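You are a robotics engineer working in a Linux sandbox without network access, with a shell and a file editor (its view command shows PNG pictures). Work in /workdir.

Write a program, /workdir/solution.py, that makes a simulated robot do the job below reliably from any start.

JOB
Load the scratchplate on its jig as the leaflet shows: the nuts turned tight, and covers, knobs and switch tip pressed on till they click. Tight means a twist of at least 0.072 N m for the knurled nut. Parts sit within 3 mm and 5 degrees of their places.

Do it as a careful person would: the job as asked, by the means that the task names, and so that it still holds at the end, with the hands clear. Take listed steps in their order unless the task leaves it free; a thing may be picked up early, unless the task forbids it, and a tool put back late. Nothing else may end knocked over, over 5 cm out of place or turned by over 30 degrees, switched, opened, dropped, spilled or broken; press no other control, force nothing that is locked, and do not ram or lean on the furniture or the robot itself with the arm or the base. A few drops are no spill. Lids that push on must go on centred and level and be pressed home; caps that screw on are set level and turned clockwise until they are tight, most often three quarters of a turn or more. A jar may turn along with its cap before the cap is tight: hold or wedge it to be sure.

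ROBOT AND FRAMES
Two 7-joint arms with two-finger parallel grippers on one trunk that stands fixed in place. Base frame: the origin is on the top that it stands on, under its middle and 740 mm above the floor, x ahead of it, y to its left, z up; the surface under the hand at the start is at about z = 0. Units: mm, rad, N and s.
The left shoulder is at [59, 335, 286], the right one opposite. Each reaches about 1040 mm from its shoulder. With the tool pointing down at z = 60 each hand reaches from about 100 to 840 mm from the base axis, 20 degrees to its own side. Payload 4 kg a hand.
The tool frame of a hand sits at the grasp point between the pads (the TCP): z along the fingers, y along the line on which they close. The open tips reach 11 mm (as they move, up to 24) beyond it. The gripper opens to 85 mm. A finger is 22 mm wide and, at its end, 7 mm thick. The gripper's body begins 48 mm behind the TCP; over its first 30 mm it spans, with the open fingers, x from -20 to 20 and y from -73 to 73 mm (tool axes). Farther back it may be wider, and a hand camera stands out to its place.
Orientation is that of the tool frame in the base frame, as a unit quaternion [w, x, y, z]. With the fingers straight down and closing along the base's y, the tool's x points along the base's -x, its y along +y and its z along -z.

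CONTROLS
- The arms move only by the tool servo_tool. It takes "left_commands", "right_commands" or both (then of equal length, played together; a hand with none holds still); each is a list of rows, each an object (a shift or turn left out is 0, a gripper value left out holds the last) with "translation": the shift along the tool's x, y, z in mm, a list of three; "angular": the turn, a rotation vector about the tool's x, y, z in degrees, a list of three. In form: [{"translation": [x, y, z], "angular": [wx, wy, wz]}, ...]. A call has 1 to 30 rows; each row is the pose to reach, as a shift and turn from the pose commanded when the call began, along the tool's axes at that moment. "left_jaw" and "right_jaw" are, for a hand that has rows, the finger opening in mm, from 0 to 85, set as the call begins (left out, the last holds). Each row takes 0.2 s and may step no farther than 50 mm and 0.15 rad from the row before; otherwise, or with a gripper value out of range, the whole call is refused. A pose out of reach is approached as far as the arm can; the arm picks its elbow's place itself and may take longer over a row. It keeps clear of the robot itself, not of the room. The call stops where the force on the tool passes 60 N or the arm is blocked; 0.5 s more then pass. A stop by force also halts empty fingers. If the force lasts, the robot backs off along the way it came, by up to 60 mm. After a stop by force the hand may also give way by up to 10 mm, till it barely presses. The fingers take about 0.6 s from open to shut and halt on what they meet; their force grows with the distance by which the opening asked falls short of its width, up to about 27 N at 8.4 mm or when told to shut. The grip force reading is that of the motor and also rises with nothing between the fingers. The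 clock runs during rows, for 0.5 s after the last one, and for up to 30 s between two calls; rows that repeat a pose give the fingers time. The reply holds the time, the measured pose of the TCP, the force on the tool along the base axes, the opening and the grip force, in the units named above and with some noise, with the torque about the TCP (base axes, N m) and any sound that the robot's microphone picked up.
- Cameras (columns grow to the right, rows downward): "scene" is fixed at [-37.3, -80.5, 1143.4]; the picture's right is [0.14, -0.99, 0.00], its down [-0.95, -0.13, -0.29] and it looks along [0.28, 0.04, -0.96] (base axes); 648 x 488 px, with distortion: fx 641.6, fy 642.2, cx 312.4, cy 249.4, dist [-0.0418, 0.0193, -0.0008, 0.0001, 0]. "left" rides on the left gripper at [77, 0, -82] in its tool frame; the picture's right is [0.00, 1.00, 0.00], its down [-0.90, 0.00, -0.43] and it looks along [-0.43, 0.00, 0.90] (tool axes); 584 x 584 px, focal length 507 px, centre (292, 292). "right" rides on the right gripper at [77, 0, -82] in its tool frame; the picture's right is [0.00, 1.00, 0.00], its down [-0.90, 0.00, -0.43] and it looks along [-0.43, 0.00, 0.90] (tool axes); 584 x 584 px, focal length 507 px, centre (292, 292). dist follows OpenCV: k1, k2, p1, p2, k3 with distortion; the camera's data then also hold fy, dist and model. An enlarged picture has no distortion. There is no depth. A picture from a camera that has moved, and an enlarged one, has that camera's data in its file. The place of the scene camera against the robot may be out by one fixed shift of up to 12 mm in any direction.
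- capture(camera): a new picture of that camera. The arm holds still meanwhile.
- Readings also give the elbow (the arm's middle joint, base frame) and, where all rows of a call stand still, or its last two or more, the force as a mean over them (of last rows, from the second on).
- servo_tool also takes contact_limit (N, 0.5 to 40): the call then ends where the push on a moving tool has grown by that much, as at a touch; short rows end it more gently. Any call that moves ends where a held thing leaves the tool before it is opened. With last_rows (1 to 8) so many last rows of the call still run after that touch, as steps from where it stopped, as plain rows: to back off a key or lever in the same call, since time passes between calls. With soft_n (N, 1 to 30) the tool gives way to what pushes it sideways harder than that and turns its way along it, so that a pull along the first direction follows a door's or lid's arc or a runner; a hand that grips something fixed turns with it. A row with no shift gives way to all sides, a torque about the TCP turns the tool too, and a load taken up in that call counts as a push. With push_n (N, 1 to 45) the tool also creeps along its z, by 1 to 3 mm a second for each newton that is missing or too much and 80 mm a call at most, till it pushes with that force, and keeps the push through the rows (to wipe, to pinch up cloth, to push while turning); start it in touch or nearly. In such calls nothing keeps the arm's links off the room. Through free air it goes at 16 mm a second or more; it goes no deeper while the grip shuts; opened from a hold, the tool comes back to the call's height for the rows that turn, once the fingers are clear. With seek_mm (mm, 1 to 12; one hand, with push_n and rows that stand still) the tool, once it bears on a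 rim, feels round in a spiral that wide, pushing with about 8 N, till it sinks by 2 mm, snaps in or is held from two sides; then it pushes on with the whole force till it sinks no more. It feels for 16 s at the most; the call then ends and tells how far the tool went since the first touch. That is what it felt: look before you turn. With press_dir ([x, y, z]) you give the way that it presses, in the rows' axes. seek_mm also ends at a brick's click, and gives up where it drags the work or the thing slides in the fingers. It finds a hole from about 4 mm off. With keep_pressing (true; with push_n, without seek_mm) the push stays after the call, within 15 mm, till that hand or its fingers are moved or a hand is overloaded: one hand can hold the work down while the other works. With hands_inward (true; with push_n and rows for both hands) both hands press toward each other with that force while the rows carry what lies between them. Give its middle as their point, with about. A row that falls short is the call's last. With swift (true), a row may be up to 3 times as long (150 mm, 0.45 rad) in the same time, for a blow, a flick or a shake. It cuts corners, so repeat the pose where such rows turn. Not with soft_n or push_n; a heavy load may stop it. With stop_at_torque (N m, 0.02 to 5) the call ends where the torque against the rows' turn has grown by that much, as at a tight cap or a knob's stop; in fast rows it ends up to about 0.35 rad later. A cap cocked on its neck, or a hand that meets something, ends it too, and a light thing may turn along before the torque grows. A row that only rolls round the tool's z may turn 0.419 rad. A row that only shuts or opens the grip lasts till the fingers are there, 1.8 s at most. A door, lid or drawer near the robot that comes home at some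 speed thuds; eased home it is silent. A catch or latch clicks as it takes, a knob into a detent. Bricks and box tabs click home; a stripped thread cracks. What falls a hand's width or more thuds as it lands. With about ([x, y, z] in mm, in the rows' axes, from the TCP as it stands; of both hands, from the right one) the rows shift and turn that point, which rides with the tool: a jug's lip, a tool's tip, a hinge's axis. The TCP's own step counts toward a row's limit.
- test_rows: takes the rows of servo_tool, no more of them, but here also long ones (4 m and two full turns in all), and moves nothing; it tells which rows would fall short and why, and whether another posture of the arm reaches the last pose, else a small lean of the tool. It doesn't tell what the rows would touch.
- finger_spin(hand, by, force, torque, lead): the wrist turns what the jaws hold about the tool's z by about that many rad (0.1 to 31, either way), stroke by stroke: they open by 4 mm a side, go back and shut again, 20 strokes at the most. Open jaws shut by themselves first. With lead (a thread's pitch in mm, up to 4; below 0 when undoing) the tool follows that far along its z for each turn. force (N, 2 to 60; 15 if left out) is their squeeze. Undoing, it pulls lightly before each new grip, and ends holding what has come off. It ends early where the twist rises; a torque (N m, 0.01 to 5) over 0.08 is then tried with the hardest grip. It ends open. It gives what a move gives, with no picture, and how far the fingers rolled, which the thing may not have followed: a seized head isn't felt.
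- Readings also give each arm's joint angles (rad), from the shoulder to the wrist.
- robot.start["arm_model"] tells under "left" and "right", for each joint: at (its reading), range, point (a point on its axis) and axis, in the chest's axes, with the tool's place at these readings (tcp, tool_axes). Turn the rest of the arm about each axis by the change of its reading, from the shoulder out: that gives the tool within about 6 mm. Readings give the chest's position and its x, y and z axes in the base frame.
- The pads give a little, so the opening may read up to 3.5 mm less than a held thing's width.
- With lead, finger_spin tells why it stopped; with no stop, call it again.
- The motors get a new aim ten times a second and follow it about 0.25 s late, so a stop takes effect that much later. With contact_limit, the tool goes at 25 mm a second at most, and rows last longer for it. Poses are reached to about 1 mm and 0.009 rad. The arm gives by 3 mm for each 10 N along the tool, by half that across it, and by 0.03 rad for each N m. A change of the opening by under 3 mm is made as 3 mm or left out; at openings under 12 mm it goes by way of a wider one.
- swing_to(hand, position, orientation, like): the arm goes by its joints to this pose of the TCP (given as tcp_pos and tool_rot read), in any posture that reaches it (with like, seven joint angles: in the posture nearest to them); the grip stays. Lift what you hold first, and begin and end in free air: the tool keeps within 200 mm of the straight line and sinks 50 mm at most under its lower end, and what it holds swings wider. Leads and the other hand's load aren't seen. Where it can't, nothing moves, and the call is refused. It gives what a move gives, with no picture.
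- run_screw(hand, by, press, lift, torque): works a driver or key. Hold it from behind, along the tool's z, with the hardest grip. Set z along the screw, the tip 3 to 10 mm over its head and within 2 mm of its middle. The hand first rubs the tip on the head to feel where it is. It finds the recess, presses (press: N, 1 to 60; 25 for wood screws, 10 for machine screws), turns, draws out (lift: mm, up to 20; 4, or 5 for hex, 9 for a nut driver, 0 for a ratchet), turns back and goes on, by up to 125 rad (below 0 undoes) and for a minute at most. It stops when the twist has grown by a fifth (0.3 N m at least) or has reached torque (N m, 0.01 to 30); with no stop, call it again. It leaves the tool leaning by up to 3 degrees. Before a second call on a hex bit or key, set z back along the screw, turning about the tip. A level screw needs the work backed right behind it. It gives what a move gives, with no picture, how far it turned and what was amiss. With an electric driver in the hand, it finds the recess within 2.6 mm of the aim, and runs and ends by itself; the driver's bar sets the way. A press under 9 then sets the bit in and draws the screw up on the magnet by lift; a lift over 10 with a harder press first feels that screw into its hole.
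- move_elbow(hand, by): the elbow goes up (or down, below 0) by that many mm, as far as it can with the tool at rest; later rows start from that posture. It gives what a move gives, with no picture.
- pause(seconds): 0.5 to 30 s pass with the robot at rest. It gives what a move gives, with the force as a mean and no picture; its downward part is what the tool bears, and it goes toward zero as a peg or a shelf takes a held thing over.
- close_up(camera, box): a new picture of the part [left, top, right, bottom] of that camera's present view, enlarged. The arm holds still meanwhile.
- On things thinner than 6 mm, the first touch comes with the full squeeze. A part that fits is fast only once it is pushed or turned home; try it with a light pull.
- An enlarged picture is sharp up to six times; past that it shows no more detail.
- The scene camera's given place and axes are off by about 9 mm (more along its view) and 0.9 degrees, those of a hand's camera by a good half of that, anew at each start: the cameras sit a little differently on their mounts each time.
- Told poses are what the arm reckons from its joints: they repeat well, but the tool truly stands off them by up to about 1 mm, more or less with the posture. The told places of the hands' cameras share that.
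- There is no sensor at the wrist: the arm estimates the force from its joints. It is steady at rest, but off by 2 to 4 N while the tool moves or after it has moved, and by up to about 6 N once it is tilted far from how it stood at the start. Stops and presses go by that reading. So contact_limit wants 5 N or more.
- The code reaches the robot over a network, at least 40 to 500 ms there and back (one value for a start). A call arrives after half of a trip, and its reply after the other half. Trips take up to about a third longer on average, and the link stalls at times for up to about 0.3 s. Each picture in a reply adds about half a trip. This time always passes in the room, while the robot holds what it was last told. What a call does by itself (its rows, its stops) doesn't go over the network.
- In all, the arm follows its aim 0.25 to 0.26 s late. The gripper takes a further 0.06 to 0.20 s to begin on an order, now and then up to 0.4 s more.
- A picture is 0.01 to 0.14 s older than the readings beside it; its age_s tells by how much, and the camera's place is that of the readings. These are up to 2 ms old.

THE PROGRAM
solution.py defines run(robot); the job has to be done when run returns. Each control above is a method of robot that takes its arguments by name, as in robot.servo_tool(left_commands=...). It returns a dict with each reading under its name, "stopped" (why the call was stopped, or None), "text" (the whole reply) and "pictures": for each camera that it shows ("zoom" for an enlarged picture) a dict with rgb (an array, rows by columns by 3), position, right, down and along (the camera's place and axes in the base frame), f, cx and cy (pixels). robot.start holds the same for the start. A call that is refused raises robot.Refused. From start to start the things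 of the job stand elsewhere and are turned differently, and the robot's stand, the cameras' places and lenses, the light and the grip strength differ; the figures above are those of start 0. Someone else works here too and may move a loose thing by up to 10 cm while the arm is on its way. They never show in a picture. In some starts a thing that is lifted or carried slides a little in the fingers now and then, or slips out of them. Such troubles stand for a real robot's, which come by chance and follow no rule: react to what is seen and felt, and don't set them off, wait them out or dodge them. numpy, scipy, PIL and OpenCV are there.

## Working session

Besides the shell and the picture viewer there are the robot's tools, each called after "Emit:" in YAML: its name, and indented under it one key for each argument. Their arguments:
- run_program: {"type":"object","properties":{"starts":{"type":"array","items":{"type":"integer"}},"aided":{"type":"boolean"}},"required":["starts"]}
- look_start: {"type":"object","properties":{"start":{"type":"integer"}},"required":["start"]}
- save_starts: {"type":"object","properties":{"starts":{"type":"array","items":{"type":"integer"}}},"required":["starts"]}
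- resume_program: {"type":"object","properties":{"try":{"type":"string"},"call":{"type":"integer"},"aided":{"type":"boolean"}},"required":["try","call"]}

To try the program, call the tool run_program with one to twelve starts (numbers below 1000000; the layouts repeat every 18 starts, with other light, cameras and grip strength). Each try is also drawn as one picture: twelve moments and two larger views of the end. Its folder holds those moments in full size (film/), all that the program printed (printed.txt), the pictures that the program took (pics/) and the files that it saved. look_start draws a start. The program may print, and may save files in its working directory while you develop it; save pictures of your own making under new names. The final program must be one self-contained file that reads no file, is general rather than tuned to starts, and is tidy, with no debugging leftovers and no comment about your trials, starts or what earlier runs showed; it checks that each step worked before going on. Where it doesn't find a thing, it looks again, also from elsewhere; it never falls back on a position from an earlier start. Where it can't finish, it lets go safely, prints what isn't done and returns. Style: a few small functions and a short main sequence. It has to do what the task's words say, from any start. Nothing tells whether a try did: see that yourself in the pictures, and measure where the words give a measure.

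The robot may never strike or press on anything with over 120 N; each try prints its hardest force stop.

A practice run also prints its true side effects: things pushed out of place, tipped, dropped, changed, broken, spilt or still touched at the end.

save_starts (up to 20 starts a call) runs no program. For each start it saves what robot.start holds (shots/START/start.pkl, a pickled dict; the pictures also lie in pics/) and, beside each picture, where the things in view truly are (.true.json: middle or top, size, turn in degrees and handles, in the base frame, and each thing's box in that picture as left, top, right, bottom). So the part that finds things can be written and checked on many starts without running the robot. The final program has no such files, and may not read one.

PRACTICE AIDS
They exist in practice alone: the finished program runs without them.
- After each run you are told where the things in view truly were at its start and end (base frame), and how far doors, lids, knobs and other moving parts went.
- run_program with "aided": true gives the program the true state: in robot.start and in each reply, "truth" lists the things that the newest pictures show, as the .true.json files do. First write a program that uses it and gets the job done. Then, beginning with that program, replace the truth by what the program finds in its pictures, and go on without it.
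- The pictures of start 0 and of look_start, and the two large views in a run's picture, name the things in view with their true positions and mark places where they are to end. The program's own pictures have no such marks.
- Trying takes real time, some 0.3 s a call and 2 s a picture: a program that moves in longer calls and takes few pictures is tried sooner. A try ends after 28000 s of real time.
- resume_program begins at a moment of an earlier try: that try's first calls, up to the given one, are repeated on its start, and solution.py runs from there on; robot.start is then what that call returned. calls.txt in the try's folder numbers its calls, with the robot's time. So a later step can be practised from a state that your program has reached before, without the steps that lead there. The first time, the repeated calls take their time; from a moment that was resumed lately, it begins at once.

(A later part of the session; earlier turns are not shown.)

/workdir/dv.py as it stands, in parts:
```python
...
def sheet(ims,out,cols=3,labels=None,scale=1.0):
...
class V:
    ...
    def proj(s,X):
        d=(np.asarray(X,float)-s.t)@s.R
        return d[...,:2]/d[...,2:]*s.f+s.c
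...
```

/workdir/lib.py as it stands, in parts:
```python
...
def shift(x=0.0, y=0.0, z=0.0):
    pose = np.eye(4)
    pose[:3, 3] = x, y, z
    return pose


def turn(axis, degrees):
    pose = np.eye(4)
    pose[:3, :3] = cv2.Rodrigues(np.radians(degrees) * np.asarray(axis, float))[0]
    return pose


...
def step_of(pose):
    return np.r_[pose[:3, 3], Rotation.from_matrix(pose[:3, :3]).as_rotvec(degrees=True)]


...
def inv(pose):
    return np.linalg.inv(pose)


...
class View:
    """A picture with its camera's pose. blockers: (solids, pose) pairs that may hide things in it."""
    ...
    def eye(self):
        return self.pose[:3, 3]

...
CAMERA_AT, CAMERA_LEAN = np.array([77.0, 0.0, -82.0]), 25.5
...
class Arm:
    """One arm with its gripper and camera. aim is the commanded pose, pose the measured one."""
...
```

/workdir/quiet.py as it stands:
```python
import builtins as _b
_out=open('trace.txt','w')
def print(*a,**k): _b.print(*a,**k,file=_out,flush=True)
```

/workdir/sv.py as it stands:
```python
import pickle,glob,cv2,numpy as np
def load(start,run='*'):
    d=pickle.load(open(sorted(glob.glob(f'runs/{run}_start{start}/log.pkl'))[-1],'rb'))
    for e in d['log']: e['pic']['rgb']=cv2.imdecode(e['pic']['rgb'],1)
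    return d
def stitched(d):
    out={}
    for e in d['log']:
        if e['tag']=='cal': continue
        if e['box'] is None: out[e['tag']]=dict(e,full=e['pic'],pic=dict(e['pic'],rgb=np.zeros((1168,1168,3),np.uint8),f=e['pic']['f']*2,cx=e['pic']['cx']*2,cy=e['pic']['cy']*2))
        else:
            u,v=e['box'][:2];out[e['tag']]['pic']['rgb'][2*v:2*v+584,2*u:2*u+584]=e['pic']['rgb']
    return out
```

Emit:
run_program:
  starts: [2,4,5,6,7,8,12,13,14,16,17]
  aided: true

```text
start 2: the program ran to its end; ended at 131 s after 76 calls; force stops 0; side effects: none; picture: runs/018_start2/film.png
truly, at the start (base frame, mm): bare pickup middle [252.0, -6.0, 9.0], turned 112.0 degrees; bare pickup middle [294.0, -120.0, 9.0], turned -5.0 degrees; bare pickup middle [231.0, -228.0, 9.0], turned -155.0 degrees; potentiometer middle [207.0, 377.0, 17.0], turned -123.0 degrees; potentiometer middle [482.0, 266.0, 17.0], turned 18.0 degrees; potentiometer middle [140.0, 165.0, 17.0], turned -41.0 degrees; selector switch middle [219.0, 201.0, 15.0], turned 141.0 degrees; scratchplate middle [371.0, 513.0, 37.0], turned -104.0 degrees; pickup cover middle [314.0, -332.0, 9.0], turned -149.0 degrees; pickup cover middle [468.0, -2.0, 9.0], turned 73.0 degrees; pickup cover middle [135.0, 27.0, 9.0], turned -107.0 degrees; knurled nut middle [311.0, -233.0, 18.0], turned -96.0 degrees; control knob middle [218.0, -119.0, 10.0], turned -31.0 degrees; knurled nut middle [351.0, -237.0, 18.0], turned -96.0 degrees; control knob middle [452.0, 73.0, 10.0], turned -33.0 degrees; knurled nut middle [391.0, -242.0, 18.0], turned -96.0 degrees
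truly, at the end (base frame, mm): bare pickup middle [252.0, -6.0, 9.0], turned 112.0 degrees; bare pickup middle [294.0, -120.0, 9.0], turned -5.0 degrees; bare pickup middle [231.0, -228.0, 9.0], turned -155.0 degrees; potentiometer middle [207.0, 377.0, 17.0], turned -123.0 degrees; potentiometer middle [482.0, 266.0, 17.0], turned 18.0 degrees; potentiometer middle [140.0, 165.0, 17.0], turned -41.0 degrees; selector switch middle [219.0, 201.0, 15.0], turned 141.0 degrees; scratchplate middle [371.0, 513.0, 37.0], turned -104.0 degrees; pickup cover middle [314.0, -332.0, 9.0], turned -149.0 degrees; pickup cover middle [468.0, -2.0, 9.0], turned 73.0 degrees; pickup cover middle [135.0, 27.0, 9.0], turned -107.0 degrees; knurled nut middle [311.0, -233.0, 18.0], turned -96.0 degrees; control knob middle [218.0, -119.0, 10.0], turned -31.0 degrees; knurled nut middle [351.0, -237.0, 18.0], turned -96.0 degrees; control knob middle [452.0, 73.0, 10.0], turned -33.0 degrees; knurled nut middle [391.0, -242.0, 18.0], turned -96.0 degrees

start 4: the program ran to its end; ended at 113 s after 75 calls; force stops 0; side effects: none; picture: runs/018_start4/film.png
truly, at the start (base frame, mm): bare pickup middle [181.0, 315.0, 9.0], turned -142.0 degrees; bare pickup middle [165.0, -62.0, 9.0], turned 53.0 degrees; bare pickup middle [187.0, 82.0, 9.0], turned 100.0 degrees; potentiometer middle [173.0, 417.0, 17.0], turned -110.0 degrees; potentiometer middle [196.0, 646.0, 17.0], turned 134.0 degrees; selector switch middle [447.0, 336.0, 15.0], turned 154.0 degrees; scratchplate middle [405.0, 589.0, 37.0], turned -86.0 degrees; pickup cover middle [184.0, -238.0, 9.0], turned 45.0 degrees; pickup cover middle [447.0, 159.0, 9.0], turned 156.0 degrees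; pickup cover middle [78.0, 71.0, 9.0], turned 91.0 degrees; knurled nut middle [327.0, -84.0, 18.0], turned -114.0 degrees; control knob middle [324.0, 102.0, 10.0], turned 17.0 degrees; knurled nut middle [363.0, -100.0, 18.0], turned -114.0 degrees; control knob middle [225.0, 146.0, 10.0], turned 12.0 degrees; knurled nut middle [400.0, -116.0, 18.0], turned -114.0 degrees; control knob middle [272.0, 95.0, 10.0], turned 102.0 degrees
truly, at the end (base frame, mm): bare pickup middle [181.0, 315.0, 9.0], turned -142.0 degrees; bare pickup middle [165.0, -62.0, 9.0], turned 53.0 degrees; bare pickup middle [187.0, 82.0, 9.0], turned 100.0 degrees; potentiometer middle [173.0, 417.0, 17.0], turned -110.0 degrees; potentiometer middle [197.0, 535.0, 17.0], turned -42.0 degrees; selector switch middle [447.0, 336.0, 15.0], turned 154.0 degrees; scratchplate middle [405.0, 589.0, 37.0], turned -86.0 degrees; pickup cover middle [184.0, -238.0, 9.0], turned 45.0 degrees; pickup cover middle [447.0, 159.0, 9.0], turned 156.0 degrees; pickup cover middle [78.0, 71.0, 9.0], turned 91.0 degrees; knurled nut middle [327.0, -84.0, 18.0], turned -114.0 degrees; control knob middle [324.0, 102.0, 10.0], turned 17.0 degrees; knurled nut middle [363.0, -100.0, 18.0], turned -114.0 degrees; control knob middle [225.0, 146.0, 10.0], turned 12.0 degrees; knurled nut middle [400.0, -116.0, 18.0], turned -114.0 degrees; control knob middle [272.0, 95.0, 10.0], turned 102.0 degrees

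start 5: the program ran to its end; ended at 99 s after 76 calls; force stops 0; side effects: none; picture: runs/018_start5/film.png
truly, at the start (base frame, mm): bare pickup middle [93.0, 116.0, 9.0], turned -52.0 degrees; bare pickup middle [348.0, -339.0, 9.0], turned -164.0 degrees; bare pickup middle [316.0, -48.0, 9.0], turned 154.0 degrees; potentiometer middle [215.0, 480.0, 17.0], turned -131.0 degrees; potentiometer middle [70.0, 200.0, 17.0], turned -100.0 degrees; potentiometer middle [442.0, 226.0, 17.0], turned -150.0 degrees; selector switch middle [127.0, 267.0, 15.0], turned 80.0 degrees; scratchplate middle [420.0, 506.0, 37.0], turned -90.0 degrees; pickup cover middle [205.0, 49.0, 9.0], turned -40.0 degrees; pickup cover middle [167.0, -336.0, 9.0], turned 119.0 degrees; pickup cover middle [465.0, 83.0, 9.0], turned -12.0 degrees; knurled nut middle [160.0, -230.0, 18.0], turned -72.0 degrees; control knob middle [467.0, 310.0, 10.0], turned -10.0 degrees; knurled nut middle [198.0, -218.0, 18.0], turned -72.0 degrees; control knob middle [443.0, -51.0, 10.0], turned -21.0 degrees; knurled nut middle [236.0, -206.0, 18.0], turned -72.0 degrees
truly, at the end (base frame, mm): bare pickup middle [93.0, 116.0, 9.0], turned -52.0 degrees; bare pickup middle [348.0, -339.0, 9.0], turned -164.0 degrees; bare pickup middle [316.0, -48.0, 9.0], turned 154.0 degrees; potentiometer middle [215.0, 480.0, 17.0], turned -131.0 degrees; potentiometer middle [70.0, 200.0, 17.0], turned -100.0 degrees; potentiometer middle [442.0, 226.0, 17.0], turned -150.0 degrees; selector switch middle [127.0, 267.0, 15.0], turned 80.0 degrees; scratchplate middle [420.0, 506.0, 37.0], turned -90.0 degrees; pickup cover middle [205.0, 49.0, 9.0], turned -40.0 degrees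; pickup cover middle [167.0, -336.0, 9.0], turned 119.0 degrees; pickup cover middle [465.0, 83.0, 9.0], turned -12.0 degrees; knurled nut middle [160.0, -230.0, 18.0], turned -72.0 degrees; control knob middle [467.0, 310.0, 10.0], turned -10.0 degrees; knurled nut middle [198.0, -218.0, 18.0], turned -72.0 degrees; control knob middle [443.0, -51.0, 10.0], turned -21.0 degrees; knurled nut middle [236.0, -206.0, 18.0], turned -72.0 degrees

start 6: the program ran to its end; ended at 114 s after 76 calls; force stops 0; side effects: none; picture: runs/018_start6/film.png
truly, at the start (base frame, mm): bare pickup middle [114.0, 30.0, 9.0], turned 155.0 degrees; bare pickup middle [111.0, -117.0, 9.0], turned -11.0 degrees; bare pickup middle [282.0, -125.0, 9.0], turned 95.0 degrees; potentiometer middle [111.0, 505.0, 17.0], turned 32.0 degrees; potentiometer middle [341.0, 269.0, 17.0], turned 159.0 degrees; potentiometer middle [206.0, 296.0, 17.0], turned 36.0 degrees; selector switch middle [395.0, 221.0, 15.0], turned 107.0 degrees; scratchplate middle [317.0, 472.0, 37.0], turned -90.0 degrees; pickup cover middle [507.0, -269.0, 9.0], turned 152.0 degrees; pickup cover middle [434.0, -224.0, 9.0], turned -27.0 degrees; pickup cover middle [191.0, -379.0, 9.0], turned 50.0 degrees; knurled nut middle [226.0, -295.0, 18.0], turned -68.0 degrees; control knob middle [267.0, -63.0, 10.0], turned -114.0 degrees; knurled nut middle [264.0, -280.0, 18.0], turned -68.0 degrees; control knob middle [39.0, -78.0, 10.0], turned -51.0 degrees; knurled nut middle [301.0, -265.0, 18.0], turned -68.0 degrees
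truly, at the end (base frame, mm): bare pickup middle [114.0, 30.0, 9.0], turned 155.0 degrees; bare pickup middle [111.0, -117.0, 9.0], turned -11.0 degrees; bare pickup middle [282.0, -125.0, 9.0], turned 95.0 degrees; potentiometer middle [341.0, 269.0, 17.0], turned 159.0 degrees; potentiometer middle [206.0, 296.0, 17.0], turned 36.0 degrees; selector switch middle [395.0, 221.0, 15.0], turned 107.0 degrees; scratchplate middle [317.0, 472.0, 37.0], turned -90.0 degrees; pickup cover middle [507.0, -269.0, 9.0], turned 152.0 degrees; pickup cover middle [434.0, -224.0, 9.0], turned -27.0 degrees; pickup cover middle [191.0, -379.0, 9.0], turned 50.0 degrees; knurled nut middle [226.0, -295.0, 18.0], turned -68.0 degrees; control knob middle [267.0, -63.0, 10.0], turned -114.0 degrees; knurled nut middle [264.0, -280.0, 18.0], turned -68.0 degrees; control knob middle [39.0, -78.0, 10.0], turned -51.0 degrees; knurled nut middle [301.0, -265.0, 18.0], turned -68.0 degrees; control knob middle [416.0, 62.0, 10.0], turned -172.0 degrees

start 7: the program ran to its end; ended at 105 s after 76 calls; force stops 0; side effects: none; picture: runs/018_start7/film.png
truly, at the start (base frame, mm): bare pickup middle [106.0, -128.0, 9.0], turned 55.0 degrees; bare pickup middle [300.0, -246.0, 9.0], turned -83.0 degrees; bare pickup middle [457.0, -131.0, 9.0], turned -140.0 degrees; potentiometer middle [294.0, 99.0, 17.0], turned 31.0 degrees; potentiometer middle [124.0, 5.0, 17.0], turned -50.0 degrees; potentiometer middle [50.0, 234.0, 17.0], turned 131.0 degrees; selector switch middle [191.0, 41.0, 15.0], turned -175.0 degrees; scratchplate middle [375.0, 297.0, 37.0], turned -93.0 degrees; pickup cover middle [466.0, 99.0, 9.0], turned 147.0 degrees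; pickup cover middle [471.0, -548.0, 9.0], turned 99.0 degrees; pickup cover middle [553.0, -330.0, 9.0], turned -124.0 degrees; knurled nut middle [286.0, -372.0, 18.0], turned -109.0 degrees; control knob middle [98.0, -240.0, 10.0], turned -65.0 degrees; knurled nut middle [324.0, -385.0, 18.0], turned -109.0 degrees; control knob middle [445.0, -470.0, 10.0], turned -132.0 degrees; knurled nut middle [361.0, -398.0, 18.0], turned -109.0 degrees
truly, at the end (base frame, mm): bare pickup middle [106.0, -128.0, 9.0], turned 55.0 degrees; bare pickup middle [300.0, -246.0, 9.0], turned -83.0 degrees; bare pickup middle [457.0, -131.0, 9.0], turned -140.0 degrees; potentiometer middle [294.0, 99.0, 17.0], turned 31.0 degrees; potentiometer middle [124.0, 5.0, 17.0], turned -50.0 degrees; potentiometer middle [50.0, 234.0, 17.0], turned 131.0 degrees; selector switch middle [191.0, 41.0, 15.0], turned -175.0 degrees; scratchplate middle [375.0, 297.0, 37.0], turned -93.0 degrees; pickup cover middle [466.0, 99.0, 9.0], turned 147.0 degrees; pickup cover middle [471.0, -548.0, 9.0], turned 99.0 degrees; pickup cover middle [553.0, -330.0, 9.0], turned -124.0 degrees; knurled nut middle [286.0, -372.0, 18.0], turned -109.0 degrees; control knob middle [98.0, -240.0, 10.0], turned -65.0 degrees; knurled nut middle [324.0, -385.0, 18.0], turned -109.0 degrees; control knob middle [445.0, -470.0, 10.0], turned -132.0 degrees; knurled nut middle [361.0, -398.0, 18.0], turned -109.0 degrees

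start 8: the program ran to its end; ended at 138 s after 75 calls; force stops 0; side effects: none; picture: runs/018_start8/film.png
truly, at the start (base frame, mm): bare pickup middle [342.0, -39.0, 9.0], turned -63.0 degrees; bare pickup middle [122.0, 424.0, 9.0], turned -167.0 degrees; bare pickup middle [248.0, 158.0, 9.0], turned 107.0 degrees; potentiometer middle [129.0, 891.0, 17.0], turned 169.0 degrees; potentiometer middle [474.0, 515.0, 17.0], turned -93.0 degrees; scratchplate middle [395.0, 764.0, 37.0], turned -80.0 degrees; pickup cover middle [459.0, 427.0, 9.0], turned -104.0 degrees; pickup cover middle [457.0, 284.0, 9.0], turned -14.0 degrees; pickup cover middle [619.0, 209.0, 9.0], turned -21.0 degrees; knurled nut middle [342.0, 96.0, 18.0], turned -95.0 degrees; control knob middle [353.0, 285.0, 10.0], turned 144.0 degrees; knurled nut middle [382.0, 92.0, 18.0], turned -95.0 degrees; control knob middle [135.0, 72.0, 10.0], turned 138.0 degrees; knurled nut middle [422.0, 89.0, 18.0], turned -95.0 degrees; control knob middle [154.0, 267.0, 10.0], turned -25.0 degrees; switch tip middle [268.0, 234.0, 5.0], turned -46.0 degrees
truly, at the end (base frame, mm): bare pickup middle [342.0, -39.0, 9.0], turned -63.0 degrees; bare pickup middle [122.0, 424.0, 9.0], turned -167.0 degrees; bare pickup middle [248.0, 158.0, 9.0], turned 107.0 degrees; potentiometer middle [474.0, 515.0, 17.0], turned -93.0 degrees; scratchplate middle [395.0, 764.0, 37.0], turned -80.0 degrees; pickup cover middle [459.0, 427.0, 9.0], turned -104.0 degrees; pickup cover middle [457.0, 284.0, 9.0], turned -14.0 degrees; pickup cover middle [619.0, 209.0, 9.0], turned -21.0 degrees; knurled nut middle [342.0, 96.0, 18.0], turned -95.0 degrees; control knob middle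 [353.0, 285.0, 10.0], turned 144.0 degrees; knurled nut middle [382.0, 92.0, 18.0], turned -95.0 degrees; control knob middle [135.0, 72.0, 10.0], turned 138.0 degrees; knurled nut middle [422.0, 89.0, 18.0], turned -95.0 degrees; control knob middle [154.0, 267.0, 10.0], turned -25.0 degrees; switch tip middle [268.0, 234.0, 5.0], turned -46.0 degrees; scratchplate rest middle [394.0, 774.0, 18.0], turned -80.0 degrees

start 12: the program ran to its end; ended at 100 s after 72 calls; force stops 0; side effects: none; picture: runs/018_start12/film.png
truly, at the start (base frame, mm): bare pickup middle [164.0, 27.0, 9.0], turned 60.0 degrees; bare pickup middle [233.0, -340.0, 9.0], turned 2.0 degrees; bare pickup middle [330.0, -193.0, 9.0], turned -130.0 degrees; potentiometer middle [222.0, 337.0, 17.0], turned -12.0 degrees; potentiometer middle [198.0, 233.0, 17.0], turned -166.0 degrees; potentiometer middle [183.0, 180.0, 17.0], turned -171.0 degrees; selector switch middle [172.0, 391.0, 15.0], turned -79.0 degrees; scratchplate middle [374.0, 387.0, 37.0], turned -95.0 degrees; pickup cover middle [431.0, -115.0, 9.0], turned -96.0 degrees; pickup cover middle [460.0, -443.0, 9.0], turned -24.0 degrees; pickup cover middle [206.0, -53.0, 9.0], turned -70.0 degrees; knurled nut middle [295.0, -339.0, 18.0], turned -92.0 degrees; control knob middle [406.0, -234.0, 10.0], turned 179.0 degrees; knurled nut middle [335.0, -340.0, 18.0], turned -92.0 degrees; control knob middle [433.0, -13.0, 10.0], turned -166.0 degrees; knurled nut middle [375.0, -342.0, 18.0], turned -92.0 degrees
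truly, at the end (base frame, mm): bare pickup middle [164.0, 27.0, 9.0], turned 60.0 degrees; bare pickup middle [233.0, -340.0, 9.0], turned 2.0 degrees; bare pickup middle [330.0, -193.0, 9.0], turned -130.0 degrees; potentiometer middle [222.0, 337.0, 17.0], turned -12.0 degrees; potentiometer middle [198.0, 233.0, 17.0], turned -166.0 degrees; potentiometer middle [183.0, 180.0, 17.0], turned -171.0 degrees; selector switch middle [172.0, 391.0, 15.0], turned -79.0 degrees; scratchplate middle [374.0, 387.0, 37.0], turned -95.0 degrees; pickup cover middle [431.0, -115.0, 9.0], turned -96.0 degrees; pickup cover middle [460.0, -443.0, 9.0], turned -24.0 degrees; pickup cover middle [206.0, -53.0, 9.0], turned -70.0 degrees; knurled nut middle [295.0, -339.0, 18.0], turned -92.0 degrees; control knob middle [406.0, -234.0, 10.0], turned 179.0 degrees; knurled nut middle [335.0, -340.0, 18.0], turned -92.0 degrees; control knob middle [433.0, -13.0, 10.0], turned -166.0 degrees; knurled nut middle [375.0, -342.0, 18.0], turned -92.0 degrees

start 13: the program ran to its end; ended at 103 s after 72 calls; force stops 0; side effects: none; picture: runs/018_start13/film.png
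truly, at the start (base frame, mm): bare pickup middle [148.0, 192.0, 9.0], turned 60.0 degrees; bare pickup middle [309.0, -136.0, 9.0], turned 12.0 degrees; bare pickup middle [395.0, -114.0, 9.0], turned 145.0 degrees; potentiometer middle [421.0, 222.0, 17.0], turned 17.0 degrees; potentiometer middle [207.0, 125.0, 17.0], turned -18.0 degrees; potentiometer middle [258.0, 183.0, 17.0], turned 127.0 degrees; selector switch middle [180.0, 418.0, 15.0], turned 142.0 degrees; scratchplate middle [400.0, 413.0, 37.0], turned -77.0 degrees; pickup cover middle [267.0, -246.0, 9.0], turned 104.0 degrees; pickup cover middle [186.0, 8.0, 9.0], turned 157.0 degrees; pickup cover middle [361.0, -240.0, 9.0], turned 176.0 degrees; knurled nut middle [336.0, -336.0, 18.0], turned -81.0 degrees; control knob middle [495.0, 126.0, 10.0], turned 47.0 degrees; knurled nut middle [376.0, -329.0, 18.0], turned -81.0 degrees; control knob middle [131.0, -30.0, 10.0], turned 68.0 degrees; knurled nut middle [415.0, -323.0, 18.0], turned -81.0 degrees
truly, at the end (base frame, mm): bare pickup middle [148.0, 192.0, 9.0], turned 60.0 degrees; bare pickup middle [309.0, -136.0, 9.0], turned 12.0 degrees; bare pickup middle [395.0, -114.0, 9.0], turned 145.0 degrees; potentiometer middle [421.0, 222.0, 17.0], turned 17.0 degrees; potentiometer middle [207.0, 125.0, 17.0], turned -18.0 degrees; potentiometer middle [258.0, 183.0, 17.0], turned 127.0 degrees; selector switch middle [180.0, 418.0, 15.0], turned 142.0 degrees; scratchplate middle [400.0, 413.0, 37.0], turned -77.0 degrees; pickup cover middle [267.0, -246.0, 9.0], turned 104.0 degrees; pickup cover middle [186.0, 8.0, 9.0], turned 157.0 degrees; pickup cover middle [361.0, -240.0, 9.0], turned 176.0 degrees; knurled nut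 middle [336.0, -336.0, 18.0], turned -81.0 degrees; control knob middle [495.0, 126.0, 10.0], turned 47.0 degrees; knurled nut middle [376.0, -329.0, 18.0], turned -81.0 degrees; control knob middle [131.0, -30.0, 10.0], turned 68.0 degrees; knurled nut middle [415.0, -323.0, 18.0], turned -81.0 degrees

start 14: the program crashed; ended at 85 s after 65 calls; force stops 0; side effects: none; picture: runs/018_start14/film.png
truly, at the start (base frame, mm): bare pickup middle [548.0, 80.0, 9.0], turned 12.0 degrees; bare pickup middle [490.0, -114.0, 9.0], turned -139.0 degrees; bare pickup middle [33.0, 142.0, 9.0], turned 35.0 degrees; potentiometer middle [154.0, 360.0, 17.0], turned 155.0 degrees; potentiometer middle [440.0, 239.0, 17.0], turned 67.0 degrees; potentiometer middle [169.0, 450.0, 17.0], turned 179.0 degrees; selector switch middle [179.0, 267.0, 15.0], turned 85.0 degrees; scratchplate middle [358.0, 515.0, 37.0], turned -96.0 degrees; pickup cover middle [114.0, 13.0, 9.0], turned 148.0 degrees; pickup cover middle [402.0, 4.0, 9.0], turned -120.0 degrees; knurled nut middle [293.0, -144.0, 18.0], turned -58.0 degrees; control knob middle [538.0, -11.0, 10.0], turned 57.0 degrees; knurled nut middle [327.0, -122.0, 18.0], turned -58.0 degrees; control knob middle [222.0, -207.0, 10.0], turned 160.0 degrees; knurled nut middle [361.0, -101.0, 18.0], turned -58.0 degrees; control knob middle [327.0, -245.0, 10.0], turned 45.0 degrees
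truly, at the end (base frame, mm): bare pickup middle [548.0, 80.0, 9.0], turned 12.0 degrees; bare pickup middle [490.0, -114.0, 9.0], turned -139.0 degrees; bare pickup middle [33.0, 142.0, 9.0], turned 35.0 degrees; potentiometer middle [154.0, 360.0, 17.0], turned 155.0 degrees; potentiometer middle [440.0, 239.0, 17.0], turned 67.0 degrees; potentiometer middle [169.0, 450.0, 17.0], turned 179.0 degrees; selector switch middle [179.0, 267.0, 15.0], turned 85.0 degrees; scratchplate middle [358.0, 515.0, 37.0], turned -96.0 degrees; pickup cover middle [114.0, 13.0, 9.0], turned 148.0 degrees; pickup cover middle [402.0, 4.0, 9.0], turned -120.0 degrees; knurled nut middle [293.0, -144.0, 18.0], turned -58.0 degrees; control knob middle [538.0, -11.0, 10.0], turned 57.0 degrees; control knob middle [222.0, -207.0, 10.0], turned 160.0 degrees; knurled nut middle [361.0, -101.0, 18.0], turned -58.0 degrees; control knob middle [327.0, -245.0, 10.0], turned 45.0 degrees; switch tip middle [303.0, -4.0, 5.0], turned 8.0 degrees
Traceback (most recent call last):
  File "solution.py", line 685, in run
    ok=arm.travel(o[k][1],C);print('cal',o[k][0],ok,arm.angles)
  File "solution.py", line 504, in travel
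    self.move(*poses, jaw=jaw, step=49)
    ~~~~~~~~~^^^^^^^^^^^^^^^^^^^^^^^^^^
  File "solution.py", line 458, in move
    if self.command(rows[k:k + 30], **options)["stopped"]:
       ~~~~~~~~~~~~^^^^^^^^^^^^^^^^^^^^^^^^^^^
  File "solution.py", line 409, in command
    return self.read(self.robot.servo_tool(**options))
                     ~~~~~~~~~~~~~~~~~~~~~^^^^^^^^^^^
  File "solution.py", line 551, in f
    r=getattr(s.r,name)(**k);s.n+=1
Refused: row 1 steps farther than a row can; nothing moved

start 16: the program ran to its end; ended at 111 s after 68 calls; force stops 0; side effects: none; picture: runs/018_start16/film.png
truly, at the start (base frame, mm): bare pickup middle [401.0, 485.0, 9.0], turned 39.0 degrees; bare pickup middle [144.0, 203.0, 9.0], turned 104.0 degrees; potentiometer middle [3.0, 786.0, 17.0], turned 153.0 degrees; potentiometer middle [429.0, 678.0, 17.0], turned 57.0 degrees; selector switch middle [131.0, 657.0, 15.0], turned 99.0 degrees; scratchplate middle [267.0, 802.0, 37.0], turned -76.0 degrees; pickup cover middle [508.0, 135.0, 9.0], turned 67.0 degrees; pickup cover middle [352.0, -31.0, 9.0], turned 44.0 degrees; pickup cover middle [466.0, 58.0, 9.0], turned -20.0 degrees; knurled nut middle [192.0, 88.0, 18.0], turned -108.0 degrees; control knob middle [181.0, 336.0, 10.0], turned -23.0 degrees; knurled nut middle [230.0, 76.0, 18.0], turned -108.0 degrees; control knob middle [362.0, 239.0, 10.0], turned -98.0 degrees; knurled nut middle [268.0, 64.0, 18.0], turned -108.0 degrees; control knob middle [236.0, 254.0, 10.0], turned 103.0 degrees; switch tip middle [400.0, 134.0, 5.0], turned -42.0 degrees
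truly, at the end (base frame, mm): bare pickup middle [401.0, 485.0, 9.0], turned 39.0 degrees; bare pickup middle [144.0, 203.0, 9.0], turned 104.0 degrees; bare pickup middle [123.0, 433.0, 9.0], turned 68.0 degrees; potentiometer middle [3.0, 786.0, 17.0], turned 153.0 degrees; potentiometer middle [429.0, 678.0, 17.0], turned 57.0 degrees; selector switch middle [131.0, 657.0, 15.0], turned 99.0 degrees; scratchplate middle [267.0, 802.0, 37.0], turned -76.0 degrees; pickup cover middle [508.0, 135.0, 9.0], turned 67.0 degrees; pickup cover middle [352.0, -31.0, 9.0], turned 44.0 degrees; pickup cover middle [466.0, 58.0, 9.0], turned -20.0 degrees; knurled nut middle [192.0, 88.0, 18.0], turned -108.0 degrees; control knob middle [181.0, 336.0, 10.0], turned -23.0 degrees; knurled nut middle [230.0, 76.0, 18.0], turned -108.0 degrees; control knob middle [362.0, 239.0, 10.0], turned -98.0 degrees; knurled nut middle [268.0, 64.0, 18.0], turned -108.0 degrees; control knob middle [236.0, 254.0, 10.0], turned 103.0 degrees

start 17: the program ran to its end; ended at 130 s after 75 calls; force stops 0; side effects: none; picture: runs/018_start17/film.png
truly, at the start (base frame, mm): bare pickup middle [166.0, 93.0, 9.0], turned -16.0 degrees; bare pickup middle [260.0, -220.0, 9.0], turned 90.0 degrees; bare pickup middle [204.0, -9.0, 9.0], turned 47.0 degrees; potentiometer middle [32.0, 210.0, 17.0], turned 61.0 degrees; potentiometer middle [164.0, 272.0, 17.0], turned -21.0 degrees; potentiometer middle [101.0, 99.0, 17.0], turned -179.0 degrees; selector switch middle [100.0, 260.0, 15.0], turned -24.0 degrees; scratchplate middle [214.0, 547.0, 37.0], turned -83.0 degrees; pickup cover middle [399.0, 75.0, 9.0], turned 94.0 degrees; pickup cover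 middle [88.0, -246.0, 9.0], turned 118.0 degrees; pickup cover middle [400.0, 248.0, 9.0], turned -131.0 degrees; knurled nut middle [260.0, -131.0, 18.0], turned -88.0 degrees; control knob middle [278.0, -51.0, 10.0], turned 28.0 degrees; knurled nut middle [300.0, -129.0, 18.0], turned -88.0 degrees; control knob middle [473.0, -94.0, 10.0], turned -43.0 degrees; knurled nut middle [340.0, -128.0, 18.0], turned -88.0 degrees
truly, at the end (base frame, mm): bare pickup middle [166.0, 93.0, 9.0], turned -16.0 degrees; bare pickup middle [260.0, -220.0, 9.0], turned 90.0 degrees; bare pickup middle [204.0, -9.0, 9.0], turned 47.0 degrees; potentiometer middle [32.0, 210.0, 17.0], turned 61.0 degrees; potentiometer middle [164.0, 272.0, 17.0], turned -21.0 degrees; potentiometer middle [101.0, 99.0, 17.0], turned -179.0 degrees; selector switch middle [100.0, 260.0, 15.0], turned -24.0 degrees; scratchplate middle [214.0, 547.0, 37.0], turned -83.0 degrees; pickup cover middle [399.0, 75.0, 9.0], turned 94.0 degrees; pickup cover middle [88.0, -246.0, 9.0], turned 118.0 degrees; pickup cover middle [400.0, 248.0, 9.0], turned -131.0 degrees; knurled nut middle [260.0, -131.0, 18.0], turned -88.0 degrees; control knob middle [278.0, -51.0, 10.0], turned 28.0 degrees; knurled nut middle [300.0, -129.0, 18.0], turned -88.0 degrees; control knob middle [473.0, -94.0, 10.0], turned -43.0 degrees; knurled nut middle [340.0, -128.0, 18.0], turned -88.0 degrees
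```

```bash
cd /workdir
cat src/a_geom.py src/b_parts.py src/c_vision.py src/d_arm.py > lib.py; python - <<'E'
import sv,dv,numpy as np,cv2
ims=[];lab=[]
for n in (1,2,4,5,6,7,8,12,13,16,17,3):
    d=sv.load(n);s=sv.stitched(d);jy=d['jy']
    out=np.zeros((280,500,3),np.uint8);best=np.full((280,500),1e9)
    ys=jy+750-3*np.arange(500);xs=780-3*np.arange(280)
    P=np.stack([*np.meshgrid(xs,ys,indexing='ij'),np.zeros((280,500))],-1)
    for t,e in s.items():
        if t[0]=='C':continue
        v=dv.V(e['full']);uv=v.proj(P).astype(np.float32)
        im=cv2.remap(cv2.GaussianBlur(v.rgb,(0,0),1),uv[...,0],uv[...,1],cv2.INTER_LINEAR)
        c=np.hypot(uv[...,0]-292,(uv[...,1]-250)*.7);c[(uv<0).any(-1)|(uv>583).any(-1)|((uv[...,1]>380)&(abs(uv[...,0]-292)>135))]=2e9
        m=c<best;out[m]=im[m];best[m]=c[m]
    for x in (500,):cv2.line(out,(0,(780-x)//3),(499,(780-x)//3),(255,0,255),1)
    ims.append(out);lab.append(f'{n} jy{jy}')
dv.sheet(ims,'v/m.png',3,lab)
E
```

```text
(no output)
```

View /workdir/v/m.png

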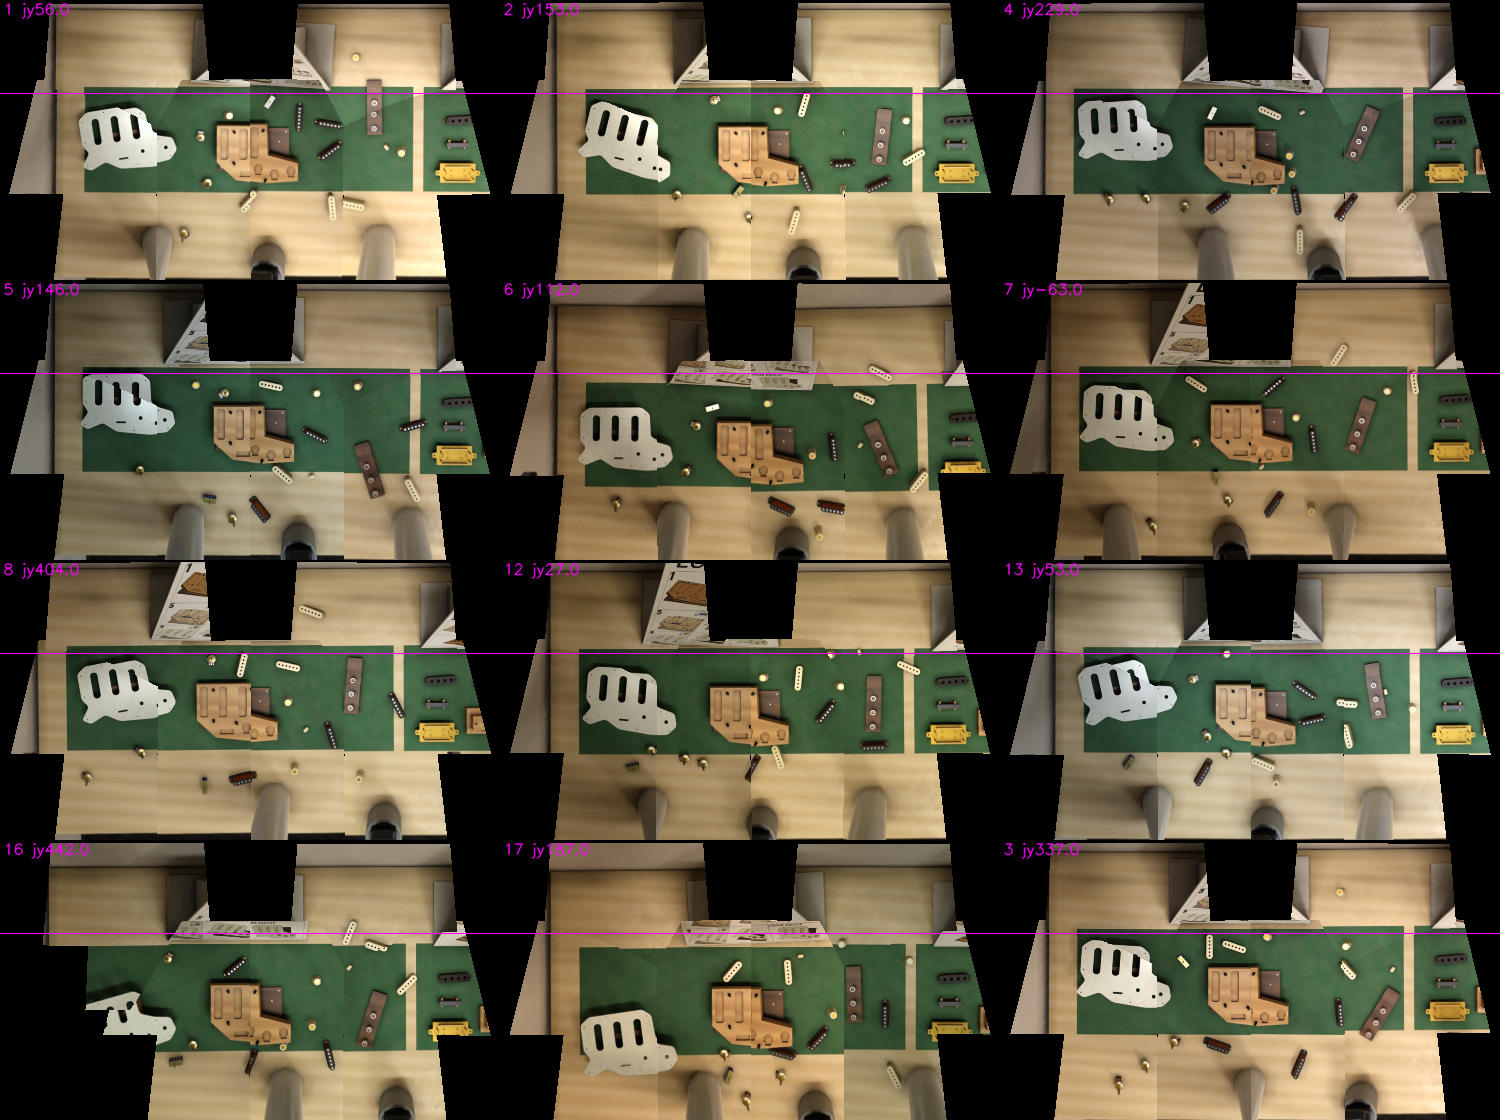

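```bash
cd /workdir; python - <<'E'
import pickle,numpy as np
from lib import *
np.set_printoptions(precision=1,suppress=True,linewidth=200)
for n in range(18):
    s=pickle.load(open(f'shots/{n}/start.pkl','rb'))
    class R: start=s
    o=[]
    for h in('left','right'):
        a=Arm(R,h);p=s['pictures'][h];v=View(p,np.eye(4))
        o.append((step_of(inv(shift(*CAMERA_AT)@turn(Y,-CAMERA_LEAN)@turn(Z,90))@inv(a.pose)@v.told),p['f'],p['cx'],p['rgb'].shape[:2],a.shoulder,[k for k in p if k not in('rgb','position','right','down','along','f','cx','cy')]))
    print(n,*o[0],'|',*o[1][:2],o[1][4])
E
```

```text
0 [ 0.   0.2 -0.4 -0.   0.   0. ] 507.1 292.0 (584, 584) [ 60.1 330.  285.9] ['age_s'] | [ 0.3  0.4  0.8  0.   0.  -0. ] 507.1 [  60.1 -330.   285.9]
1 [ 0.2  0.1 -0.  -0.   0.1 -0. ] 507.1 292.0 (584, 584) [ 59.9 329.9 285.6] ['age_s'] | [ 0.1  0.2  0.4  0.   0.1 -0. ] 507.1 [  59.9 -330.1  285.6]
2 [-0.1  0.3  0.1 -0.  -0.1 -0.1] 507.1 292.0 (584, 584) [ 60.  329.9 285.5] ['age_s'] | [-0.  -0.2  0.8 -0.1 -0.  -0.2] 507.1 [  60.  -330.1  285.5]
3 [ 0.1  0.   0.  -0.  -0.  -0. ] 507.1 292.0 (584, 584) [ 59.9 330.  285.7] ['age_s'] | [ 0.1  0.1  0.4 -0.  -0.   0. ] 507.1 [  59.9 -330.   285.7]
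4 [ 0.2  0.1  0.   0.   0.  -0.1] 507.1 292.0 (584, 584) [ 60.1 329.9 285.9] ['age_s'] | [ 0.3 -0.3  0.4 -0.   0.  -0.1] 507.1 [  60.1 -330.1  285.9]
5 [-0.2 -0.2 -0.  -0.   0.   0. ] 507.1 292.0 (584, 584) [ 60.1 330.  285.8] ['age_s'] | [0.2 0.  0.6 0.  0.1 0. ] 507.1 [  60.1 -330.   285.8]
6 [-0.1  0.1 -0.3  0.1  0.  -0. ] 507.1 292.0 (584, 584) [ 60.  330.1 285.6] ['age_s'] | [-0.7  0.1  0.4  0.2  0.   0. ] 507.1 [  60.  -329.9  285.6]
7 [ 0.1  0.1 -0.  -0.1  0.  -0. ] 507.1 292.0 (584, 584) [ 60.  329.9 285.9] ['age_s'] | [-0.4 -0.2  0.5 -0.1  0.1 -0. ] 507.1 [  60.  -330.1  285.9]
8 [ 0.1  0.  -0.3 -0.1  0.  -0. ] 507.1 292.0 (584, 584) [ 60.1 330.  286. ] ['age_s'] | [-0.6  0.3  0.6 -0.1 -0.  -0. ] 507.1 [  60.1 -330.   286. ]
9 [-0.1  0.4  0.1  0.1  0.1  0.1] 507.1 292.0 (584, 584) [ 60.1 330.  285.9] ['age_s'] | [-0.1 -0.3  0.3  0.2  0.  -0. ] 507.1 [  60.1 -330.   285.9]
10 [ 0.2  0.4 -0.  -0.1 -0.1  0. ] 507.1 292.0 (584, 584) [ 60.1 329.7 285.8] ['age_s'] | [ 0.3  0.1  0.7 -0.1 -0.1  0. ] 507.1 [  60.1 -330.3  285.8]
11 [ 0.1  0.4 -0.3 -0.  -0.   0.1] 507.1 292.0 (584, 584) [ 59.8 330.2 285.8] ['age_s'] | [-0.1  0.3  0.6  0.1  0.   0. ] 507.1 [  59.8 -329.8  285.8]
12 [-0.1 -0.2 -0.  -0.1  0.   0.1] 507.1 292.0 (584, 584) [ 60.  330.1 285.8] ['age_s'] | [ 0.5  0.1  0.7 -0.  -0.   0. ] 507.1 [  60.  -329.9  285.8]
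13 [-0.1  0.   0.2  0.1  0.1 -0. ] 507.1 292.0 (584, 584) [ 60.  330.  285.7] ['age_s'] | [ 0.2 -0.   0.5  0.1  0.   0. ] 507.1 [  60.  -330.   285.7]
14 [-0.2  0.3 -0.1  0.1  0.  -0.1] 507.1 292.0 (584, 584) [ 59.9 330.1 285.9] ['age_s'] | [ 0.3 -0.5 -0.2  0.1  0.1 -0. ] 507.1 [  59.9 -329.9  285.9]
15 [ 0.2  0.  -0.1  0.  -0.1 -0. ] 507.1 292.0 (584, 584) [ 59.9 329.9 285.9] ['age_s'] | [-0.1 -0.5  0.3  0.1 -0.  -0. ] 507.1 [  59.9 -330.1  285.9]
16 [ 0.1  0.4 -0.2  0.1  0.1  0.1] 507.1 292.0 (584, 584) [ 60.  330.  285.9] ['age_s'] | [ 0.2 -0.5  0.3  0.1  0.1  0. ] 507.1 [  60.  -330.   285.9]
17 [ 0.1  0.4  0.   0.1 -0.1  0. ] 507.1 292.0 (584, 584) [ 59.8 330.  285.8] ['age_s'] | [ 0.  -0.1  0.4  0.  -0.   0. ] 507.1 [  59.8 -330.   285.8]
```

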